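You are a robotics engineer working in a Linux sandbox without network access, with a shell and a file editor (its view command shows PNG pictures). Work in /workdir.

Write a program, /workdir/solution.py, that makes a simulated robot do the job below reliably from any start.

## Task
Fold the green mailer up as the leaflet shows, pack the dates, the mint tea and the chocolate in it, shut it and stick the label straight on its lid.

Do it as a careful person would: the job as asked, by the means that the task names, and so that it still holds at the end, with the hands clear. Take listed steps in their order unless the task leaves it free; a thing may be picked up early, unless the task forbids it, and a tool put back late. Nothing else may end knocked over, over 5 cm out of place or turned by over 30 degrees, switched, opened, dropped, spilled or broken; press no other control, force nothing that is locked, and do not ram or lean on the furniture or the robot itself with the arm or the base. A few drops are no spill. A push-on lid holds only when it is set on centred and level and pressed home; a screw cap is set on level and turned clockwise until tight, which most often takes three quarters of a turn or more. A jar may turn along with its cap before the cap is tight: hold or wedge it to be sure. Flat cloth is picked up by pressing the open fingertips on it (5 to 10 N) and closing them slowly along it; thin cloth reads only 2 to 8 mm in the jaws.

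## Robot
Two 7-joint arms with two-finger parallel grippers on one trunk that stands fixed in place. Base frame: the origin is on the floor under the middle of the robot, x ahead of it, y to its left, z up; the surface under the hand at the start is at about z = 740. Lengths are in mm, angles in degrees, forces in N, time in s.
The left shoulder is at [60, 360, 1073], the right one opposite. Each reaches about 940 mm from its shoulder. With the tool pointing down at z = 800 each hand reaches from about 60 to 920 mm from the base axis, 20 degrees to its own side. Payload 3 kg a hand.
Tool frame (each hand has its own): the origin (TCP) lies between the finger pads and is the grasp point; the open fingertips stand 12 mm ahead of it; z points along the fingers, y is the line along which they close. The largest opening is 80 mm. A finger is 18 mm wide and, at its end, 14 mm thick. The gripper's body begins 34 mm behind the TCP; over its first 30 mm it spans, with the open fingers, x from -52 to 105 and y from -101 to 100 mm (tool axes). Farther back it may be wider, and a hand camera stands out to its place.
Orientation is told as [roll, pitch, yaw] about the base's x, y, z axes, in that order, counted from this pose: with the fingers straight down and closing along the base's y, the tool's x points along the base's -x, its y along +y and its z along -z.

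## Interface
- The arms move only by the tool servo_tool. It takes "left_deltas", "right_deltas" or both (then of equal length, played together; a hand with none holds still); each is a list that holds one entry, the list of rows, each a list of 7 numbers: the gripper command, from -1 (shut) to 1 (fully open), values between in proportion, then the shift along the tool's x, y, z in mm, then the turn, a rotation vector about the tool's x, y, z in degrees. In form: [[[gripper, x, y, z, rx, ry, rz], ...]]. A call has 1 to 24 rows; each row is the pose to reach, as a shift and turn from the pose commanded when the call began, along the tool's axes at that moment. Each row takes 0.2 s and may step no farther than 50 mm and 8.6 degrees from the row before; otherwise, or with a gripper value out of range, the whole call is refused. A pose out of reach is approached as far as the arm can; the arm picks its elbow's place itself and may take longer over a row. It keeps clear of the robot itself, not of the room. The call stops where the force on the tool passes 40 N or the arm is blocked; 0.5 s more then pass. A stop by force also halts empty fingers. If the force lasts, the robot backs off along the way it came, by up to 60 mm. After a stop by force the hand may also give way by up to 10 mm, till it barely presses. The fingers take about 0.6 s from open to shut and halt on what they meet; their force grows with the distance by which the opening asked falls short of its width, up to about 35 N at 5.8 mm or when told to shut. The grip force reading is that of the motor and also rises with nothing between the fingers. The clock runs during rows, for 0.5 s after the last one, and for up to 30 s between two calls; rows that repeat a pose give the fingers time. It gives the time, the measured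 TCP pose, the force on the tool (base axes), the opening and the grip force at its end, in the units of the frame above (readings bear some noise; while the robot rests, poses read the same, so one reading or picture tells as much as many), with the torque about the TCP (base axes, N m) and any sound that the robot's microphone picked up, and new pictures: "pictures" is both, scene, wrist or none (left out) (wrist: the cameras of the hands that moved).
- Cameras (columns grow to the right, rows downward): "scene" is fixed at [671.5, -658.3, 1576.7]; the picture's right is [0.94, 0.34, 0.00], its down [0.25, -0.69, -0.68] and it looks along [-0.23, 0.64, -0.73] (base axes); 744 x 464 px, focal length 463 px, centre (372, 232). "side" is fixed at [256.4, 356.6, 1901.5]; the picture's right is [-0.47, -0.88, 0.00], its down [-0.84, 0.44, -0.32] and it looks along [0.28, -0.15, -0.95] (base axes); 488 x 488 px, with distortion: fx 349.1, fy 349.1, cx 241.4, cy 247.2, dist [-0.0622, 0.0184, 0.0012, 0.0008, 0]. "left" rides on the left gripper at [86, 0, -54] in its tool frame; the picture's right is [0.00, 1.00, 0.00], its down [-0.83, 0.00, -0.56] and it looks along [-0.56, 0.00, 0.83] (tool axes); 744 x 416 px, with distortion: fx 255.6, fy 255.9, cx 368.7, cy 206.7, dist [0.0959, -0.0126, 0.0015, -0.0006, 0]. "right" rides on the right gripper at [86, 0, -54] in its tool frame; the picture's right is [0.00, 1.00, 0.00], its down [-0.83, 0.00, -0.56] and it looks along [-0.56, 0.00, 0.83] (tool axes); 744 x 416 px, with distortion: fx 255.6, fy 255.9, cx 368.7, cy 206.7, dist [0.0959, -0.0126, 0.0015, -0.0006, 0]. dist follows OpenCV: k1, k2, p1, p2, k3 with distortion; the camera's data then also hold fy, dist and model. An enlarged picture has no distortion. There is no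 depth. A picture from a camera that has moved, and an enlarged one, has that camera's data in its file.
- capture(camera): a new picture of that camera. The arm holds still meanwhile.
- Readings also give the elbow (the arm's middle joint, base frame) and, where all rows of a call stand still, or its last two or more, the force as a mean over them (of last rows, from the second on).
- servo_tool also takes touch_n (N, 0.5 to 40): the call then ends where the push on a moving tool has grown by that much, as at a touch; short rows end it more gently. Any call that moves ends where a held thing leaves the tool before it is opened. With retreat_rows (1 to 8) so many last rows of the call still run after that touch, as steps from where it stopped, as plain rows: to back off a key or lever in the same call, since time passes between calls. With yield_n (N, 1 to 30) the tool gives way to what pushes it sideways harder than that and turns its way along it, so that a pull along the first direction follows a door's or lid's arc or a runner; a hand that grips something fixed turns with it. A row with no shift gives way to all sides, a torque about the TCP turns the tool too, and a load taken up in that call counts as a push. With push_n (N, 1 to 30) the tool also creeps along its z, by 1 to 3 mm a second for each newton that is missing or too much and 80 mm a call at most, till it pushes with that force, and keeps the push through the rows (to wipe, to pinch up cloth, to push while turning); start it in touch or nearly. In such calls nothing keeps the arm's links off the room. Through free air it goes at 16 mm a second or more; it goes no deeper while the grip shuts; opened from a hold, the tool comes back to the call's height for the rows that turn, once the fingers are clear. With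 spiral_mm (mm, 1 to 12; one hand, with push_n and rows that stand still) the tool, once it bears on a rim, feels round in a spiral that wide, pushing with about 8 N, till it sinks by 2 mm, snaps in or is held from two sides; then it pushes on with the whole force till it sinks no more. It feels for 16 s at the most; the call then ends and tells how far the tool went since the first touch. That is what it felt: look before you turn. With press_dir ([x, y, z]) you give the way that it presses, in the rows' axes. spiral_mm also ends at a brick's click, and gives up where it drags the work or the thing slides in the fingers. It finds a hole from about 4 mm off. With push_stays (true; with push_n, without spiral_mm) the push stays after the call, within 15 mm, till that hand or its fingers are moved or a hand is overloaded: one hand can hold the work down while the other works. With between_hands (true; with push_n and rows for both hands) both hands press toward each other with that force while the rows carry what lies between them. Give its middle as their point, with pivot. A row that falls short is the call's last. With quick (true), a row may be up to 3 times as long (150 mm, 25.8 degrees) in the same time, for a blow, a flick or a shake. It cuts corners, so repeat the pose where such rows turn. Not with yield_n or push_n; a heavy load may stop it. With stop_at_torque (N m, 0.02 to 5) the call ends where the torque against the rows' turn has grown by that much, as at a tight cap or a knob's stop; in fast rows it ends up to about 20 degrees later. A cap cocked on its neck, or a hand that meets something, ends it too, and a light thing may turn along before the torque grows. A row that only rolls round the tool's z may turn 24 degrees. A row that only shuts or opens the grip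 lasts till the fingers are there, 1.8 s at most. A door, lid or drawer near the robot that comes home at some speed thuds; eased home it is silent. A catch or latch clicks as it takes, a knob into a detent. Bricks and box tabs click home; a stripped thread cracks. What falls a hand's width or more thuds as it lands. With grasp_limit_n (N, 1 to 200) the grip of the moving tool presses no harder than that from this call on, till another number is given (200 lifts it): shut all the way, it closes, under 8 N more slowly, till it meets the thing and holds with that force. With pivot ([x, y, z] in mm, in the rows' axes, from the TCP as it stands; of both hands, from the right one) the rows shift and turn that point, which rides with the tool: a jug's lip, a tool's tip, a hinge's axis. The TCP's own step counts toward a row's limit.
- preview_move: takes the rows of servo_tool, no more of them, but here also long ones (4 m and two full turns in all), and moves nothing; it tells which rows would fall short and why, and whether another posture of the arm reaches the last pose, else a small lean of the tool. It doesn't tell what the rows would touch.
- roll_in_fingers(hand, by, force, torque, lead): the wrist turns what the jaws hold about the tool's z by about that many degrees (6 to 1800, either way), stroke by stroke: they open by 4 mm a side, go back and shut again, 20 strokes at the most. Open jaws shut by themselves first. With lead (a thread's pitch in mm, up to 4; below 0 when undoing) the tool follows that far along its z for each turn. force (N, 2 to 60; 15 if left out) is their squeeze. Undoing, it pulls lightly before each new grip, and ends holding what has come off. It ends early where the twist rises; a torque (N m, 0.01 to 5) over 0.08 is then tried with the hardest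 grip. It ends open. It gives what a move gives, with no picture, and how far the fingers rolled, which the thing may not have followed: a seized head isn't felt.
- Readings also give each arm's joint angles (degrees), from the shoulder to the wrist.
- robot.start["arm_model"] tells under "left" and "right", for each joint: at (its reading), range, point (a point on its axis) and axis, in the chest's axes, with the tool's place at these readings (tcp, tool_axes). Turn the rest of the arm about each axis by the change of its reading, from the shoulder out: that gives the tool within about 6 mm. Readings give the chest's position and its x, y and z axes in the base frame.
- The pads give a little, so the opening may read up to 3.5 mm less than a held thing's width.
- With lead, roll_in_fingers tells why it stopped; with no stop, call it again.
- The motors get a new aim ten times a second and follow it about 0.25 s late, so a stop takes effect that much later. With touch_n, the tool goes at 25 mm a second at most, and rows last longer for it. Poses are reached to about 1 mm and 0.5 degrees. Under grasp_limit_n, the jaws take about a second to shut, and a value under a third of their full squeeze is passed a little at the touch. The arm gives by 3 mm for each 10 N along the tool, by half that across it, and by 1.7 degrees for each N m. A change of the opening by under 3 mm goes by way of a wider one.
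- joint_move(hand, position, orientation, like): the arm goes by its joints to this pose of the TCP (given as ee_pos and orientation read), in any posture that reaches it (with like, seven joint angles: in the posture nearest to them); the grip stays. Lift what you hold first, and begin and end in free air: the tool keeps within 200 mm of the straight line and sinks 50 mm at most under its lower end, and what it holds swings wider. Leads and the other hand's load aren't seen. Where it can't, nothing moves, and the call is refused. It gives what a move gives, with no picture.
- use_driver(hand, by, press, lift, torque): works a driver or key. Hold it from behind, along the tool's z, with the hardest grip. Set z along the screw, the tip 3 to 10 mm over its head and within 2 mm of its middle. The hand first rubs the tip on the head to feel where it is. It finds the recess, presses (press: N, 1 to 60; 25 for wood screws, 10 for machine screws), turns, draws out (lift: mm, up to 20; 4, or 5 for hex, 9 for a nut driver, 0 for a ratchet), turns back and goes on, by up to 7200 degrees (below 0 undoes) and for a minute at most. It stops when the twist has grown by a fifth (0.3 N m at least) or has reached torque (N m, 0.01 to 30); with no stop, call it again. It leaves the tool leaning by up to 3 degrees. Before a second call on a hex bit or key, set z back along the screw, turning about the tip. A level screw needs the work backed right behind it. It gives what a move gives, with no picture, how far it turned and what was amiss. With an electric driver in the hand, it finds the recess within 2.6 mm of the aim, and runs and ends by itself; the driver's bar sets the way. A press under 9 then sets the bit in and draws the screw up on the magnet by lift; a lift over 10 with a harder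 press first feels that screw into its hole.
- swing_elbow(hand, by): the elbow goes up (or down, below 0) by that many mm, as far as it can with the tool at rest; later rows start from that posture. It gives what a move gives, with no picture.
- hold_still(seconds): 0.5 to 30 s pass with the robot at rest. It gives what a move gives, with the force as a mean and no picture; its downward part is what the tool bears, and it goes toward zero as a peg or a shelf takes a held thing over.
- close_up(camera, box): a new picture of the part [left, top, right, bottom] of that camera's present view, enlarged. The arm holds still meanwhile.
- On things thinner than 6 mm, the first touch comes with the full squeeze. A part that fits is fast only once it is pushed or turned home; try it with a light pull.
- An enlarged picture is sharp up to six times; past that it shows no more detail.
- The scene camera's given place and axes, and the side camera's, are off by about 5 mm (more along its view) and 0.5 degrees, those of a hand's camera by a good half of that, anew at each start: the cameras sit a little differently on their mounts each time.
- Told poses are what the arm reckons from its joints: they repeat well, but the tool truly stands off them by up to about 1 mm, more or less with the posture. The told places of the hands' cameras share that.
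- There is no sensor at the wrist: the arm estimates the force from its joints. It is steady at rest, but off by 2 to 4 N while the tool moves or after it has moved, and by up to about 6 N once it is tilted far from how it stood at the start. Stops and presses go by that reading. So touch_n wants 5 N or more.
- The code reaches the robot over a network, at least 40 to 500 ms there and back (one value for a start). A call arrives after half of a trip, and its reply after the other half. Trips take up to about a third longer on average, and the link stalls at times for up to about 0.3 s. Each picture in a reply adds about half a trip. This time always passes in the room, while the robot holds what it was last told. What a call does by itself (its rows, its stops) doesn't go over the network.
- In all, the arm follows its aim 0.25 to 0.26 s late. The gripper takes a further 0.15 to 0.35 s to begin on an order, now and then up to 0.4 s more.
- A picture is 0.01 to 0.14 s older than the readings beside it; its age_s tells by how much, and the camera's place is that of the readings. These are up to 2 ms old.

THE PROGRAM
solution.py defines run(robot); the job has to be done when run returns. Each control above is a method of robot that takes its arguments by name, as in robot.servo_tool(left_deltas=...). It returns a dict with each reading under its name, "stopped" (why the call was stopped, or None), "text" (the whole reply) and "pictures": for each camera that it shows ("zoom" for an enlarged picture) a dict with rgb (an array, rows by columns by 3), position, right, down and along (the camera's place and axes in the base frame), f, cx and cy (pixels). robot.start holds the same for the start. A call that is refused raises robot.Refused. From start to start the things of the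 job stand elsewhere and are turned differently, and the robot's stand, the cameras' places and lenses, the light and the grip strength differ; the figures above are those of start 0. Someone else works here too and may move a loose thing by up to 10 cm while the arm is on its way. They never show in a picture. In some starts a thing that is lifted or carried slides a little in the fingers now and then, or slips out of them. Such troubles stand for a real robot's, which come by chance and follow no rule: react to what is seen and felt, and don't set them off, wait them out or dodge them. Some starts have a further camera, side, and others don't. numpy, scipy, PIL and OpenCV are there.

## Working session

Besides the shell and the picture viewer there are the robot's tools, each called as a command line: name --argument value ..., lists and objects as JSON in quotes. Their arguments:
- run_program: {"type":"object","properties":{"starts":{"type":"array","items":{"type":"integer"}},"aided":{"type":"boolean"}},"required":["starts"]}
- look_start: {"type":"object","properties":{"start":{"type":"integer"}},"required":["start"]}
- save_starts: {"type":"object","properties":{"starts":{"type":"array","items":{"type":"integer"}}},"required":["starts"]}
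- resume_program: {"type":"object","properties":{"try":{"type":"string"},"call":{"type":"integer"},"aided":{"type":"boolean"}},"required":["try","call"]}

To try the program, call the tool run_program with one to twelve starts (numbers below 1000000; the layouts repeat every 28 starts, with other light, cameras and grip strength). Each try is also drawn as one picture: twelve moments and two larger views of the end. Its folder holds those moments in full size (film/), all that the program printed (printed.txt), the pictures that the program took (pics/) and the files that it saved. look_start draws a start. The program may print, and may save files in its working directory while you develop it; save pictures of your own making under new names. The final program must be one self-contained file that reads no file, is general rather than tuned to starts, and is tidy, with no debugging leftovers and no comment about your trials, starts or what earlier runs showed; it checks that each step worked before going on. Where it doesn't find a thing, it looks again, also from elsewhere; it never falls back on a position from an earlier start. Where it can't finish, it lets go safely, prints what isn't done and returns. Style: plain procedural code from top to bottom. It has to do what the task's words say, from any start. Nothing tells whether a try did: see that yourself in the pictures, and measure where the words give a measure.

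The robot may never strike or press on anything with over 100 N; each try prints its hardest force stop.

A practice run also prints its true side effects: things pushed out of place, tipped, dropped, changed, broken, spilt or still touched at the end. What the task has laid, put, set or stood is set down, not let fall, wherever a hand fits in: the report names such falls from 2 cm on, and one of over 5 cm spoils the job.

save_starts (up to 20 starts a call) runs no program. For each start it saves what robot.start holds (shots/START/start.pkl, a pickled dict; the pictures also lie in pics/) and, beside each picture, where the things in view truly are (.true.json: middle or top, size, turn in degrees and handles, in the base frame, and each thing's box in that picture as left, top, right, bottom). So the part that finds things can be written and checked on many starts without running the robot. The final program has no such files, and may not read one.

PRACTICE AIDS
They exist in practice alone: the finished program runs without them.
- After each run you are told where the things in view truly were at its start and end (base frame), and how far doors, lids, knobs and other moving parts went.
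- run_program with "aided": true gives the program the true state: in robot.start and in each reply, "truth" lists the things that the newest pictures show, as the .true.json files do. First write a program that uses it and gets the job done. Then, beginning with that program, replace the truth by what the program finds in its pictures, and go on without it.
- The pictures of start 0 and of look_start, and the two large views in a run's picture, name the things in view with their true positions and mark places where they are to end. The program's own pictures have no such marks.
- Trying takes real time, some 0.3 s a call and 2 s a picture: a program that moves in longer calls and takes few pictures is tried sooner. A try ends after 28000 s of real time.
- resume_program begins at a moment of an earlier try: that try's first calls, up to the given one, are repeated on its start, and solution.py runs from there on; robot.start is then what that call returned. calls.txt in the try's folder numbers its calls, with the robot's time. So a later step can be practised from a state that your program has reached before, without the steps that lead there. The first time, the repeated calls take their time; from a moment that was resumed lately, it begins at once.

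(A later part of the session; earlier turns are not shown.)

```bash
cd /workdir && cat src/60_fold.py
```

```text
# ---------------------------------------------------------------- folding
# A crease springs back by a third or more, so each is bent well past its angle and held for a while.

def require(name, low, high=180):
    if not low <= known[name] <= high:
        raise Setback(f'the {name} stands at {known[name]:.0f} degrees')


def behind_wall(end, s, angle, radius, y, lx=0, skew=0, z=0.7):
    """A shut finger's flat back on the outside of the front (end -1) or back (end 1) wall."""
    cos, sin = unit(angle)
    return at(end * (WALL_X + radius * cos + HALF_CARD * sin), s * y, z + radius * sin, -s * (90 - skew),
              lx=lx, grip=FIST, point=(0, -s * end * BACK, 12))


def lift_by_edge(hand, end, length, y, skew, squeeze, top):
    """Lift a flat panel by pressing a finger against its cut edge and leading that up an arc."""
    def edge(angle, radius, z=0.7):
        return behind_wall(end, side_of(hand), angle, radius, y, -2 * end, skew, z)

    settle(hand, edge(0, length + 6, 110), edge(0, length + 6, 8))
    go(hand, edge(0, length + 5, -0.8), edge(0, length - squeeze, -0.8), step=2)
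    go(hand, *[edge(angle, length - squeeze) for angle in (3, 6, *range(10, top + 1, 10))], step=8)
    dwell(2)
    go(hand, edge(0.8 * top, length - squeeze / 2), edge(0.6 * top, length), edge(0.4 * top, length + 3),
       edge(0.4 * top, length + 15), step=10)
    park(hand, by(hand, z=90))


def raise_front_wall(attempt):
    def cost(choice):
        hand, y = choice
        s = side_of(hand)
        zones = [(-245, -120, s * (y - 22), s * (y + 22)), (-160, -120, s * y, s * (y + 105))]
        return (crowding(mailer()[:3, 3], known['yaw'], zones, [(hand, -145, s * y), (OTHER[hand], 110, -s * 35)])
                + y / 40 + SIDE[hand] * wrap(known['yaw'], 0, 180) / 50)

    if known['front'] < 33:
        hand, y = min([(hand, y) for hand in SIDE for y in (40, 65, 88)], key=cost)
        park(hand)
        s = side_of(hand)
        if s == SIDE[hand]:
            posture = {'lx': 38, 'point': (-7.5, 0, 11)}
        else:
            posture = {'yaw': 180 - s * 30, 'lx': 17.3, 'ly': -s * 10, 'point': (6.5, 0, 12)}
        press_on(OTHER[hand], 'base', 11, s * (y - 75), 3, 22, grip=80, **posture)
        look()
        lift_by_edge(hand, -1, HEIGHT, y, 0, (10, 12, 8)[attempt % 3], 80)
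        let_go(OTHER[hand])
        look({'front': (0, 70)})
    require('front', 33)


def raise_back_wall(attempt):
    if known['back'] < 9:
        lay_out('wing')
        press_on('left', 'base', -20, 20, 3, 23, lx=14, grip=80)
        look()
        lift_by_edge('right', 1, 154, 126, 19, (7, 9, 5)[attempt % 3], 50)
        look({'back': (0, 36), 'lid': (-9, 21)})
        let_go('left')
        look({'base': (0, 30)})
    require('back', 9)


def hold_left_flap():
    if 'left' not in rig.holds:
        lay_out('walls')
        press_on('left', 'flap', 0, 210, 3, 25, yaw=-90, ly=8, grip=72)


def fold_back_wall(attempt):
    """Lead the tuck flap's end over, slide down the lid and bend the back wall far forward."""
    def end(angle, out, z):
        x, up = (HEIGHT + LID_DEPTH + TUCK_DEPTH - 1) * unit(angle)
        return at(WALL_X + x + out, -50, up + z, 90, grip=FIST, point=(0, BACK, 12))

    def wall(angle, radius, lx):
        return behind_wall(1, -1, angle, radius, np.interp(radius, (80, 215), (-10, 50)), lx)

    hold_left_flap()
    look()
    start, top = known['back'] + 0.7 * known['lid'] + 0.3 * known['tuck'], 152 + 2 * attempt
    over = [(90, 220, 0), (100, 220, 8), (110, 220, 16), (120, 220, 24), (130, 215, 30), (130, 80, 30), (130, 64, 28)]
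    go('right', at(100, -200, 290, 90, grip=FIST), end(start, 12, 50), end(start, 12, -14))
    go('right', *[end(angle, -4 if angle < 60 else 0, -15) for angle in np.arange(start, 85, 10)],
       *[wall(*place) for place in over], step=13)
    go('right', *[wall(angle, 64, 22) for angle in (132, 136, 140)], step=3)
    go('right', *[wall(angle, 64, 22) for angle in (145, 150, 154, top)], step=1)
    dwell(8)
    back = [(148, 64, 22), (135, 64, 28), (130, 80, 30), (125, 150, 34), (120, 215, 28), *over[2::-1]]
    go('right', *[wall(*place) for place in back], end(80, 0, -15), end(76, 5, -15), step=13.5)
    park('right', by('right', z=55), at(60, -200, 280, 60))
    known.update(back=87.0, lid=1.0)
    look({'back': (60, 96), 'left back ear': (-45, 0), 'right back ear': (-45, 0)})
    require('back', 79)


def fold_front_wall(attempt):
    def wall(angle, radius=60, out=0, z=0):
        cos, sin = unit(angle)
        return at(-(WALL_X + radius * cos + HALF_CARD * sin + out), -36, radius * sin + HALF_CARD * (1 - cos) + z,
                  lx=-12, grip=FIST, point=(-8.8, 0, 9.5))

    hold_left_flap()
    start = known['front']
    go('right', wall(start, HEIGHT, 16, 70), wall(start, HEIGHT, 10, -10))
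    go('right', *[wall(angle, HEIGHT, -3, -12) for angle in np.arange(start, 75, 10)],
       *[wall(angle) for angle in (80, 90, 100, 110, 120, 130, 138)], step=6)
    go('right', wall(143), wall(148 + 4 * attempt), step=1)
    dwell(6)
    go('right', *[wall(angle) for angle in range(140, 60, -10)], step=13.5)
    park('right', by('right', x=-10, y=-25, z=60))
    known.update(front=88.0)
    look({'front': (60, 102), 'left front ear': (-36, 0), 'right front ear': (-36, 0)})
    require('front', 83)


def fold_ears(attempt, hand):
    """Break each ear's crease between the fingers, then push both ears in together."""
    def fork(x, y, grip, z=11.3):
        return at(x, s * y, z, s * 90, ly=s * 52, grip=grip)

    s, ears = SIDE[hand], [f'{hand} front ear', f'{hand} back ear']
    hold_front_wall(OTHER[hand], hand)
    go(hand, at(-20, s * 230, 130, s * 20, ly=s * 25, grip=80), fork(-28, 185, 80, 60), fork(-28, 165, 80, 20))
    for end, ear in zip((-1, 1), ears):
        if known[ear] < 40:
            go(hand, fork(end * 42, 158, 80), fork(end * 42, 136, 80), fork(end * 28, 139, 80), step=8)
            closing = (141, 70), (141, 60), (140, 50), (139, 42), (138, 34), (136, 26), (134, 18), (131, 10)
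            go(hand, *[fork(end * 28, y, grip) for y, grip in closing],
               fork(end * 24, 126, 10), fork(end * 20, 123, 10), wait=5)
            go(hand, *[fork(end * 20, 123, 36)] * 3, fork(end * 22, 158, 36), fork(end * 10, 158, 80), step=10)
            known[ear] = 27.0
    go(hand, fork(0, 185, 80, 50), step=13, wait=2)
    look()
    go(hand, fork(0, 158, 80), fork(0, 132, 80), step=10)
    go(hand, *[fork(0, y, grip) for y, grip in ((130, 70), (128, 60), (125, 50), (121, 40), (116, 30), (83, 30))], step=4)
    go(hand, *[fork(0, 83, grip) for grip in (34, 38, 42, 46 + attempt)])
    dwell(5)
    go(hand, *[fork(0, 83, 30)] * 3, fork(0, 160, 30), fork(0, 190, 80, 70), step=15, wait=2)
    known.update(dict.fromkeys(ears, 88.0))
    look(dict.fromkeys(ears, (-30, 105)))
    for ear in ears:
        require(ear, 75)


def raise_side_wall(hand):
    """The holding hand lifts the mailer so that the other gets under the side flap and bends it up."""
    def under(angle, radius, z=0):
        cos, sin = unit(angle)
        return at(-30 if angle else -40, s * (WALL_Y + radius * cos + HALF_CARD * sin), z + radius * sin, s * 90,
                  ly=s * 52, grip=FIST, point=(6.5, 0, 12))

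    s, holder, outer = SIDE[hand], OTHER[hand], f'{hand} outer'
    held, grasp = measured(holder), mailer() @ shift(*tip(holder))
    height = 30 if rig.latched else 39  # it sags until a side wall stiffens it
    lifted = shift(0, 0, height) @ grasp @ turn(s * 4, 5) @ np.linalg.inv(grasp) @ held, None
    settle(holder, lifted, step=8, swing=2)
    go(holder, lifted)
    go(hand, under(0, 178, 100), under(0, 168, 40), step=20)
    go(hand, under(0, 162, 36), under(0, 138, 36), step=8)
    move({holder: [(shift(0, 0, 2) @ held, None)], hand: [under(20, 140)]}, step=5, swing=2)
    keep_pushing(holder, 18)
    go(hand, *[under(angle, 140 - angle / 10) for angle in (30, 40, 50, 60, 70, 78)], step=10)
    dwell(2)
    go(hand, *[under(angle, 135) for angle in (60, 50, 40, 30)], under(30, 175), step=13)
    park(hand, by(hand, z=70), y=280)
    known[outer] = 30.0
    look({outer: (0, 54), f'{hand} inner': (0, 45), 'back': (69, 93)})
    require(outer, 18)


def square_back_wall(hand, top):
    """Nudge the lid forward by its wing; the ear of a leaning back wall would be in the inner wall's way."""
    def behind_wing(angle, y=134, above=0):
        x, z = (WALL_X + HALF_CARD, above) + 118 * unit(angle)
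        return at(x, s * y, z, s * 90, ly=s * 52, grip=FIST, point=(0, s * BACK, 12))

    s, start = SIDE[hand], known['back'] - 7
    go(hand, behind_wing(start, 190, 60), behind_wing(start), step=20)
    go(hand, behind_wing(top), step=4, wait=3)
    go(hand, behind_wing(85), behind_wing(85, 190, 60), step=13)
    park(hand, y=280)
    look({'back': (69, 93)})
    require('back', 84)


def curl_side_flap(hand):
    """Stand a straight side flap up with the back of a finger, and bend its upper half over the ears."""
    def push(y, z, ly=-2):
        return at(-18, s * y, z, ly=s * ly, grip=80, point=(0, -s * 55, 12))

    def end(angle, out, z):
        return push(*(WALL_Y + out, z) + np.linalg.norm(chord) * unit(angle))

    def rolled(curl):
        crest = (WALL_Y, HALF_CARD) + HEIGHT * unit(91) + 7 * unit(91 + curl / 2)
        return push(*crest + 50 * unit(91 + curl) + HALF_CARD * unit(1 + curl), ly=0)

    s = SIDE[hand]
    slopes = np.cumsum([known[f'{hand} {name}'] for name in ('outer', 'rim', 'inner')])
    chord = unit(slopes) @ (HEIGHT, 7, 69)
    start = np.degrees(np.arctan2(chord[1], chord[0]))
    go(hand, end(start, 12, 40), end(start, 12, -18))
    go(hand, *[end(angle, -3 if angle < 60 else 0, -19) for angle in np.arange(start, 85, 10)], rolled(0), step=8)
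    go(hand, *[rolled(curl) for curl in range(15, 106, 15)], step=5)


def astride(hand, z, grip, y=100, lean=0, angle=90):
    """The fingers on both sides of a side wall that stands at an angle."""
    s = SIDE[hand]
    wall = mailer() @ shift(0, s * WALL_Y, 0) @ turn(x=s * (angle - 90))
    return at(-12, s * (y - WALL_Y), z, ly=s * lean, grip=grip, frame=wall)


def squeeze_side_wall(hand):
    """Close the inner wall against the outer one; rocking the hand lifts its tab over the base."""
    closing = (55, 78), (45, 66), (38, 50), (36, 35), (36, 20), (37, 0)
    go(hand, *[astride(hand, z, grip) for z, grip in closing], step=3, wait=4)
    for lean in (8, 12, 15, 15):
        if opening(hand) > 11:
            go(hand, astride(hand, 39, 0, lean=lean), swing=3, wait=2)
            go(hand, astride(hand, 37, 0), swing=3, wait=1)
    return opening(hand)


def roll_side_wall(attempt, hand):
    """Stand the side wall up, roll its inner wall in over the ears and press the tab into its slot."""
    s, folds = SIDE[hand], [f'{hand} {name}' for name in ('outer', 'rim', 'inner', 'front ear', 'back ear')]
    outer, rim, inner = folds[:3]
    hold_front_wall(OTHER[hand], hand)
    if known[outer] < 18:
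        raise_side_wall(hand)
    if known['back'] < 86:
        square_back_wall(hand, 96 + min(attempt, 3))
    if known[outer] >= 85:
        go(hand, astride(hand, 120, 78), astride(hand, 60, 78), step=20)
    elif known[rim] + known[inner] > 70:
        go(hand, *[astride(hand, z, 56, 86, angle=known[outer]) for z in (150, 90)], step=20)
        go(hand, astride(hand, 60, 56, 86, angle=known[outer]),
           *[astride(hand, 60, 56, 77, angle=angle) for angle in np.linspace(known[outer], 90, 6)], step=4)
    else:
        curl_side_flap(hand)
    thickness = squeeze_side_wall(hand)
    if thickness > 6:
        known.update({outer: 52.0, rim: 53.0, inner: 52.0})  # as it springs back if it is let go now
    if not 6 < thickness < 12:
        raise Setback('the side wall did not close')
    go(hand, astride(hand, 31, 0), step=2)
    go(hand, by(hand), wait=10, push_n=22, grasp_limit_n=7)
    go(hand, by(hand, grip=40), wait=3, grasp_limit_n=200)
    settle(hand, astride(hand, 95, 40), at(0, s * 99.5, 90, grip=FIST), step=13)
    go(hand, at(0, s * 99.5, 81), step=4)
    go(hand, by(hand), wait=7, push_n=12)
    park(hand, by(hand, z=50))
    view, beside = picture(hand), out_of(mailer(), grid(range(-25, 26, 5), s * np.arange(116, 137, 4)))
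    if sample(view, 'green', project(view, beside)).mean() > 0.3:
        raise Setback('the tab did not stay in its slot')
    known.update(dict.fromkeys(folds, 90.0))
    rig.latched += folds
    look()
```

```bash
cd /workdir && cat src/70_lid.py src/80_label.py src/90_run.py
```

```text
def beside_lid(s, behind, y, up, grip=FIST, roll=0, lean=90, point=TIP):
    """The hand lies level beside the upright lid, `behind` its plane and `up` from the table along it."""
    slope = known['back'] + known['lid']
    x, z = lid_hinge() + (up - HEIGHT) * unit(slope) + behind * unit(slope - 90)
    return at(x, s * y, z, s * 90, lx=90 - slope - roll, ly=s * lean, grip=grip, point=point)


def lid_hinge():
    return (WALL_X, HALF_CARD) + HEIGHT * unit(known['back'])


def fold_wing(attempt, hand):
    def arc(angle):
        y, ahead = 52 * unit(angle) + HALF_CARD * unit(angle - 90)
        return beside_lid(s, -ahead, 92 + y, 130, lean=lean, point=(0, s * BACK, 12))

    def finger(behind, y):
        return beside_lid(s, behind, y, 130, lean=lean)

    s, wing, lean = SIDE[hand], f'{hand} wing', 90 if hand == 'left' else 80
    if hand == 'left':
        hold_side_wall()
    else:
        hold_front_wall('left', 'right')
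    go(hand, beside_lid(s, 30, 200, 240, lean=50), finger(30, 190), finger(28, 144), step=25)
    go(hand, *[arc(angle) for angle in range(0, 91, 10)], finger(-55, 80), finger(-48, 56), step=5)
    known.update(back=83.0, lid=1.0)  # the last push leans the back wall as far as its ears let it
    go(hand, finger(-22 + 2 * min(attempt, 2), 56), step=5)
    dwell(5)
    go(hand, finger(-50, 56), finger(-55, 100), finger(-55, 150), step=10)
    park(hand, by(hand, y=s * 50, z=60))
    known[wing] = 93.0
    look({wing: (60, 114)})
    require(wing, 91 - attempt)


def fold_tuck(attempt):
    def pinch(angle, y, grip):
        up, ahead = 42 * unit(angle)
        return beside_lid(1, -ahead, y, HEIGHT + LID_DEPTH + up, grip, roll=angle)

    hold_side_wall()
    start = known['tuck']
    go('left', at(0, 190, 200, grip=50), pinch(start, 150, 50), pinch(start, 62, 50), step=25)
    go('left', pinch(start, 62, 0), wait=3)
    go('left', *[pinch(angle, 62, 0) for angle in np.linspace(start, 100, 17)])
    dwell(3)
    go('left', *[pinch(angle, 62, 0) for angle in range(96, 59, -6)], *[pinch(60, 62, 40)] * 4)
    go('left', pinch(60, 140, 40), step=13)
    park('left', by('left', y=60))
    known['tuck'] = 56.0
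    look({'tuck': (0, 90), 'left wing': (-21, 9)})
    require('tuck', 42, 80)


def open_lid(attempt):
    """Bend the lid far back by its wing, to make room for the hand that packs."""
    def edge(angle, out=63.5, y=70):
        x, z = (60, 74) + 57 * unit(angle) + out * unit(angle + 90)
        return at(x, y, z, 90, lx=-angle, ly=90, grip=FIST, point=(-8.8, 0, 12))

    hold_side_wall()
    go('left', edge(83, 78, 150), step=25)
    go('left', edge(83, 78), step=13)
    go('left', *[edge(angle) for angle in (83, *range(70, -11, -10))], step=6)
    dwell(4)
    go('left', *[edge(angle) for angle in (0, 10, 20, 30)], edge(30, 80), edge(30, 80, 140), step=10)
    park('left')
    known['lid'] = -60.0
    look({'lid': (-81, 0)})
    require('lid', -90, -48)


# ---------------------------------------------------------------- packing

GRIP_INSET = 16  # a good is taken this near to one end, so that its other end can dip to the box's floor
CARRY_HEIGHT = 135
SOFT_GRIP = 5


def in_box(frame):
    x, y, _ = into(mailer(), frame[:3, 3])
    return abs(x) < WALL_X - 15 and abs(y) < WALL_Y - 45


def seek_good(name):
    """Look for a good from high up, at one place after the other."""
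    for x, y in (room.places[name][:2, 3], (known['x'], known['y'] + 60), (500, 350), (620, 450)):
        settle('left', by('left', z=max(0, 200 - tip('left')[2])),
               at(np.clip(x, 420, 640), y, 260, -45, 14, -14, 80, frame=shift(0, 0, known['z'])))
        frame = find_good([picture('left')], name, (x, y), 260)
        if frame is not None:
            return frame
    raise Setback(f'the {name} was not found')


def over_good(name):
    """Bring the open hand down over a good until it stays put; gives its frame, with y toward the robot."""
    frame = room.places[name]
    for height in (130, 55, 55, 55, 55, 55):
        x, y, z = frame[:3, 3]
        bearing = np.degrees(np.arctan2(y - SHOULDER['left'][1], x - SHOULDER['left'][0]))
        grasp = shift(x, y, z) @ turn(z=wrap(yaw_of(frame), bearing - 30, 180) + 90)
        way = [at(0, 25, up, -90, grip=80, frame=grasp) for up in (190, height)]
        near = np.linalg.norm(rig.aim['left'][:2, 3] - (x, y)) < 90
        settle('left', *(way[1:] if near else [by('left', z=max(0, 190 - tip('left')[2])), *way]))
        view = picture('left')
        found = find_good([view], name, (x, y), 130)
        frame = room.places[name] = seek_good(name) if found is None else found
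        if in_box(frame):
            return None, view
        if height < 100 and np.linalg.norm(frame[:2, 3] - (x, y)) < 8 and found is not None:
            return shift(*frame[:3, 3]) @ turn(z=wrap(yaw_of(frame) + 90, yaw_of(grasp), 180)), view
    raise Setback(f'the {name} does not stay put')


def hemmed_in(view, name, grasp, y):
    """Whether another good lies where the fingers would go down beside this one."""
    xs = np.outer((-1, 1), GOODS[name][1] / 2 + np.arange(4, 24, 1.5))
    pixels = [project(view, out_of(grasp, grid(xs, y + np.arange(-12, 13, 2), z))) for z in (0, GOODS_HEIGHT)]
    return any(np.minimum(*[sample(view, other, layer) for layer in pixels]).mean() > 0.02
               for other in GOODS if other != name)


def take_good(name, lean):
    """Grip a good by its near end, after pushing that out from between its neighbours if need be."""
    def finger(y, z, grip, ly=lean):
        return at(0, y, z, -90, ly=ly, grip=grip, frame=grasp)

    length, width = GOODS[name]
    y = length / 2 - GRIP_INSET
    grasp, view = over_good(name)
    if grasp is None:
        return
    push = next((push for push in range(0, 51, 10) if not hemmed_in(view, name, grasp, y + push)), 50)
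    if push:
        go('left', finger(-length / 2 - 20, 50, FIST, 12), finger(-length / 2 - 20, 20, FIST, 12), step=13)
        go('left', finger(-length / 2 - 20, 4, FIST, 12), finger(push - length / 2 - 6, 4, FIST, 12), step=5, touch_n=9)
        go('left', finger(push - length / 2 - 15, 4, FIST, 12), finger(push - length / 2 - 15, 55, FIST, 12), step=13)
        grasp, view = over_good(name)
        if hemmed_in(view, name, grasp, y):
            raise Setback(f'there is no room for the fingers beside the {name}')
    go('left', finger(y, 24, width + 12), step=13, wait=2)
    feel('left', finger(y, 0 if push else -BOARD_HEIGHT, None))
    floor = tip('left')[2] - BOARD_HEIGHT
    if floor > 6:
        raise Setback(f'the fingers met something beside the {name}')
    z = 4 if floor > -4 else 4 - BOARD_HEIGHT
    go('left', finger(y, z, None), finger(y, z, 0), wait=7, grasp_limit_n=SOFT_GRIP)
    rig.carried = width, finger(y, CARRY_HEIGHT - BOARD_HEIGHT, None), finger(y, z, None)
    check_grip(name)
    go('left', finger(y, 20, 0), rig.carried[1], step=20)
    check_grip(name)


def check_grip(name):
    if abs(opening('left') - GOODS[name][1]) > 8:
        raise Setback(f'the {name} is not in the fingers')


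def pack(attempt, name):
    """Lay a good on the stack in the box; the hand's body comes to just above the walls."""
    def put(z, grip=0):
        return at(3, length / 2 - GRIP_INSET, z, -90, grip=grip)

    layer, (length, width) = list(GOODS).index(name), GOODS[name]
    hold_side_wall()
    take_good(name, (15, 6, 0)[layer])
    if rig.carried:
        go('left', at(-10, 170, CARRY_HEIGHT, -90), step=25)
        approach('left', lambda: [put(CARRY_HEIGHT)], step=20)
        check_grip(name)
        go('left', put(100), step=13)
        go('left', put((36, 36, 40)[layer]), step=5, touch_n=15)
        check_grip(name)
        rig.carried, room.places[name] = None, mailer()
        go('left', by('left', grip=width + 7), wait=5)
        go('left', put(100, None), step=8, grasp_limit_n=200)
    settle('left', by('left', z=50), at(-5, 0, 190, -90, ly=-10, grip=80))
    frame = find_good([picture('left')], name, mailer()[:2, 3], 110, 3 + GOODS_HEIGHT * layer)
    if frame is None or not in_box(frame):
        raise Setback(f'the {name} is not in the box')


# ---------------------------------------------------------------- shutting

def shut_lid(attempt):
    """Raise the lid, take lid and tuck flap as a roof between the fingers, lead the flap in, press."""
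    def hinge(angle):
        return np.array([np.interp(angle, (20, 80), (60, 50)), HEIGHT + HALF_CARD])

    def peg(angle, y=72, above=0):
        x, z = hinge(angle) + 78 * unit(angle) + np.interp(angle, (10, 30, 80, 105), (13, 17, 17, 11)) * unit(angle - 90)
        return at(x, y, z + above, 90, lx=np.interp(angle, (25, 100), (0, 75)), ly=90, grip=FIST)

    def roof(angle, below_ridge, roll, lean=90):
        x, z = hinge(angle) + (LID_DEPTH - below_ridge) * unit(angle) + HALF_CARD * unit(angle - 90)
        return at(x, 66, z, 90, lx=roll, ly=lean, grip=54, point=(-8.8, -27, 12))

    hold_side_wall()
    go('left', at(20, 160, 200, grip=FIST), peg(10, 140, 100), peg(10, 125), step=25)
    go('left', *[peg(angle) for angle in range(10, 111, 10)], step=10)
    go('left', roof(105, 20, 75), step=5, wait=1)
    known.update(back=89.0, lid=10.0)
    look({'lid': (-12, 24)})
    go('left', *[roof(*place) for place in ((108, 20, 50), (111, 22, 29), (116, 30, 17), (122, 38, 7), (128, 46, -3),
                                            (133, 50, -7), (140, 51, -12), (147, 52, -16), (153, 52, -18))], step=3, swing=5)
    go('left', roof(158, 46, -14, 88), roof(164, 40, -6, 85), roof(170, 38, 0, 82), step=2)
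    del rig.holds['right']
    settle('right', by('right', z=15), by('right', y=-40, z=60), step=13)
    go('right', at(-40, -100, 160, grip=FIST), at(-40, -60, 160, 90), at(-38, -20, 115, 90), step=25)
    go('right', at(-38, -20, 84, 90), step=3)
    go('left', by('left', z=20), by('left', y=100, z=90), step=20)
    go('right', by('right'), wait=20, push_n=14)
    park('left')
    go('right', by('right', z=20), step=1.5)
    park('right', by('right', z=60))
    known.update(lid=91.0, tuck=88.0)
    look({'back': (90, 90), 'lid': (40, 94)})
    require('lid', 81)
    known.update(lid=91.0, tuck=88.0)
    rig.latched += ['back', 'tuck', 'left wing', 'right wing']


# ---------------------------------------------------------------- the label

LABEL_Y = -15  # its place on the lid
LID_TOP = HEIGHT + 2.5


def corner_pinch(slant):
    """The tool, in the label's frame, with its pads flat on the label's near right corner."""
    return at(0, -LABEL_PINCH, 0, -90, lx=-90, frame=shift(0, -LABEL_PINCH, 0) @ turn(z=slant) @ shift(0, LABEL_PINCH, 0))[0]


def take_label():
    """Pinch the corner that stands out from the feeder; gives the slant of the fingers to the label."""
    def reach(back, z, grip):
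        return at(-back, 0, z, -90, lx=-55, grip=grip, frame=frame @ shift(0, -LABEL_PINCH, 0) @ turn(z=slant))

    frame = room.places['label']
    for height, span in ((130, 130), (260, 300), (130, 130)):
        settle('right', at(40, 0, height, lx=15, grip=80, frame=shift(*frame[:3, 3])))
        views = [picture('right')]
        found = find_label(views, frame[:2, 3], span)
        if found is not None:
            frame = room.places['label'] = found
            if height < 200:
                break
    frame = fit_label(views, frame, (10, 10, 1, 0.01, 0.01, 10))[1]
    x, y = frame[:2, 3] - SHOULDER['right']
    slant = np.clip(np.degrees(np.arctan2(y, x)) + 25 - yaw_of(frame), 45, 55)
    settle('right', at(-20, -60, 120, 0, ly=-35, grip=24, frame=shift(*frame[:3, 3])), reach(45, 55, 24), step=25)
    frame = fit_label(views + [picture('right')], frame, (5, 5, 1, 0.01, 0.01, 3))[1]
    go('right', reach(35, 3, 24), step=13)
    go('right', reach(0, 1, 24), step=5)
    go('right', *[reach(0, 1, 0)] * 3, reach(0, 25, 0), step=2)
    go('right', reach(5, 85, 0), step=10)
    return slant


def stick_label(attempt):
    """Lay the label's far edge on the lid, pin it with the left hand and draw the right one away."""
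    def held(slope, tilt, above=0):
        chord = 35 + LABEL_PINCH - 2.4 * np.radians(1.6 * max(0, tilt - slope)) ** 2
        x, z = (39, LID_TOP + above) + chord * unit(180 - slope)
        return mailer() @ shift(x, LABEL_Y, z) @ turn(y=tilt)

    def pin(z):
        return at(36, LABEL_Y + 12, z, -90, ly=20, grip=FIST)

    look()
    settle('left', at(70, 80, 170, -135, lx=18, ly=18, grip=80))
    grasp = corner_pinch(take_label())
    settle('right', (held(54, 48, 50) @ grasp, None), (held(54, 48, 12) @ grasp, None), step=25)
    views = [picture('left')]
    known.update(fit(BOX, views, known, {'x': 3, 'y': 3, 'yaw': 2}))
    x, y, _, _, _, yaw = fit_label(views, held(54, 54, 12), (8, 8, 1, 2, 5, 15))[0]
    grasp = np.linalg.inv(shift(x, y, 0) @ turn(z=yaw)) @ grasp
    go('right', *[(held(*place) @ grasp, None) for place in ((54, 48, 6), (53, 48), (43, 51), (34, 55), (25, 58))], step=2)
    go('left', pin(150), pin(100), step=20)
    go('left', pin(LID_TOP + 7), step=5)
    keep_pushing('left', 10)
    go('right', by('right', grip=8), wait=4)
    go('right', by('right', x=-8, y=-32), step=2)
    park('right', by('right', y=-120, z=80))
    park('left', by('left', z=40))


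def press_label(attempt):
    """Press the whole label on with the fingertips, and measure how it lies."""
    look({'lid': (79, 94)})
    lid = panel_poses(known)[list(PANELS).index('lid')]
    flat = mailer() @ shift(-LABEL_PINCH, LABEL_Y, LID_TOP)
    (_, _, _, _, _, skew), frame = fit_label([picture(hand) for hand in SIDE], flat, (8, 8, 2, 2, 3, 10))
    middle = into(mailer(), out_of(frame, (LABEL_PINCH, 0, 0)))
    settle('right', by('right', y=-100))
    settle('left', at(middle[0] + 27, middle[1], LID_TOP + 20, grip=FIST))
    for grip in (FIST, 34):
        for x in middle[0] + np.linspace(27, -27, 5):
            top = into(mailer(), out_of(lid, (2 * WALL_X + HEIGHT - x, 0, 0)))[2]
            go('left', *[at(x, middle[1], top + z, grip=grip) for z in (7, 7, 0, -5, -5, -5, 7)], step=13)
    park('left', by('left', z=60))
    look({'lid': (79, 94)})
    require('lid', 81)
    print(f'The label lies {abs(skew):.1f} degrees off square.')


# ---------------------------------------------------------------- the job

def free_hands(attempt):
    for hand in sorted(SIDE, key=lambda hand: hand in rig.holds):
        let_go(hand)
    look()


STEPS = [
    ('finding the things', 3, survey),
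    ('raising the front wall', 8, raise_front_wall),
    ('raising the back wall', 8, raise_back_wall),
    ('folding the back wall', 4, fold_back_wall),
    ('folding the front wall', 4, fold_front_wall),
    ('changing hands', 4, free_hands),
    ('folding the left ears', 4, fold_ears, 'left'),
    ('rolling the left wall in', 6, roll_side_wall, 'left'),
    ('changing hands', 4, free_hands),
    ('folding the right ears', 4, fold_ears, 'right'),
    ('rolling the right wall in', 6, roll_side_wall, 'right'),
    ('folding the right wing', 4, fold_wing, 'right'),
    ('changing hands', 4, free_hands),
    ('folding the tuck flap', 4, fold_tuck),
    ('folding the left wing', 4, fold_wing, 'left'),
    ('opening the lid wide', 4, open_lid),
    *[(f'packing the {name}', 6, pack, name) for name in GOODS],
    ('changing hands', 4, free_hands),
    ('shutting the lid', 4, shut_lid),
    ('sticking the label on', 4, stick_label),
    ('pressing the label down', 4, press_label)]


def clear_away():
    """Let go with the working hand, then with the holding one; a hand that is hemmed in gets further turns."""
    busy = sorted(SIDE, key=lambda hand: hand in rig.holds)
    for hand in busy * 3:
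        try:
            if hand in busy:
                let_go(hand)
                busy.remove(hand)
        except (Setback, rig.robot.Refused):
            rig.carried = None
            if tip(hand)[2] > 120:
                unwind(hand)


def perform(what, tries, step, *arguments):
    """Do one step; after a setback let go, look afresh and try again. Tells whether it worked."""
    for attempt in range(tries):
        try:
            if attempt and step is not survey:
                look(thorough=True)
            step(attempt, *arguments)
            return True
        except (Setback, rig.robot.Refused) as setback:
            print(f'Setback in {what}: {setback}')
            clear_away()
    return False


def run(robot):
    rig.robot, rig.reply = robot, robot.start
    for hand in SIDE:
        rig.aim[hand], rig.grip[hand] = measured(hand), opening(hand)
    for index, step in enumerate(STEPS):
        if not perform(*step):
            print('Not done:', '; '.join(step[0] for step in STEPS[index:]))
            return
    print('The mailer is folded, packed, shut and labelled.')
```

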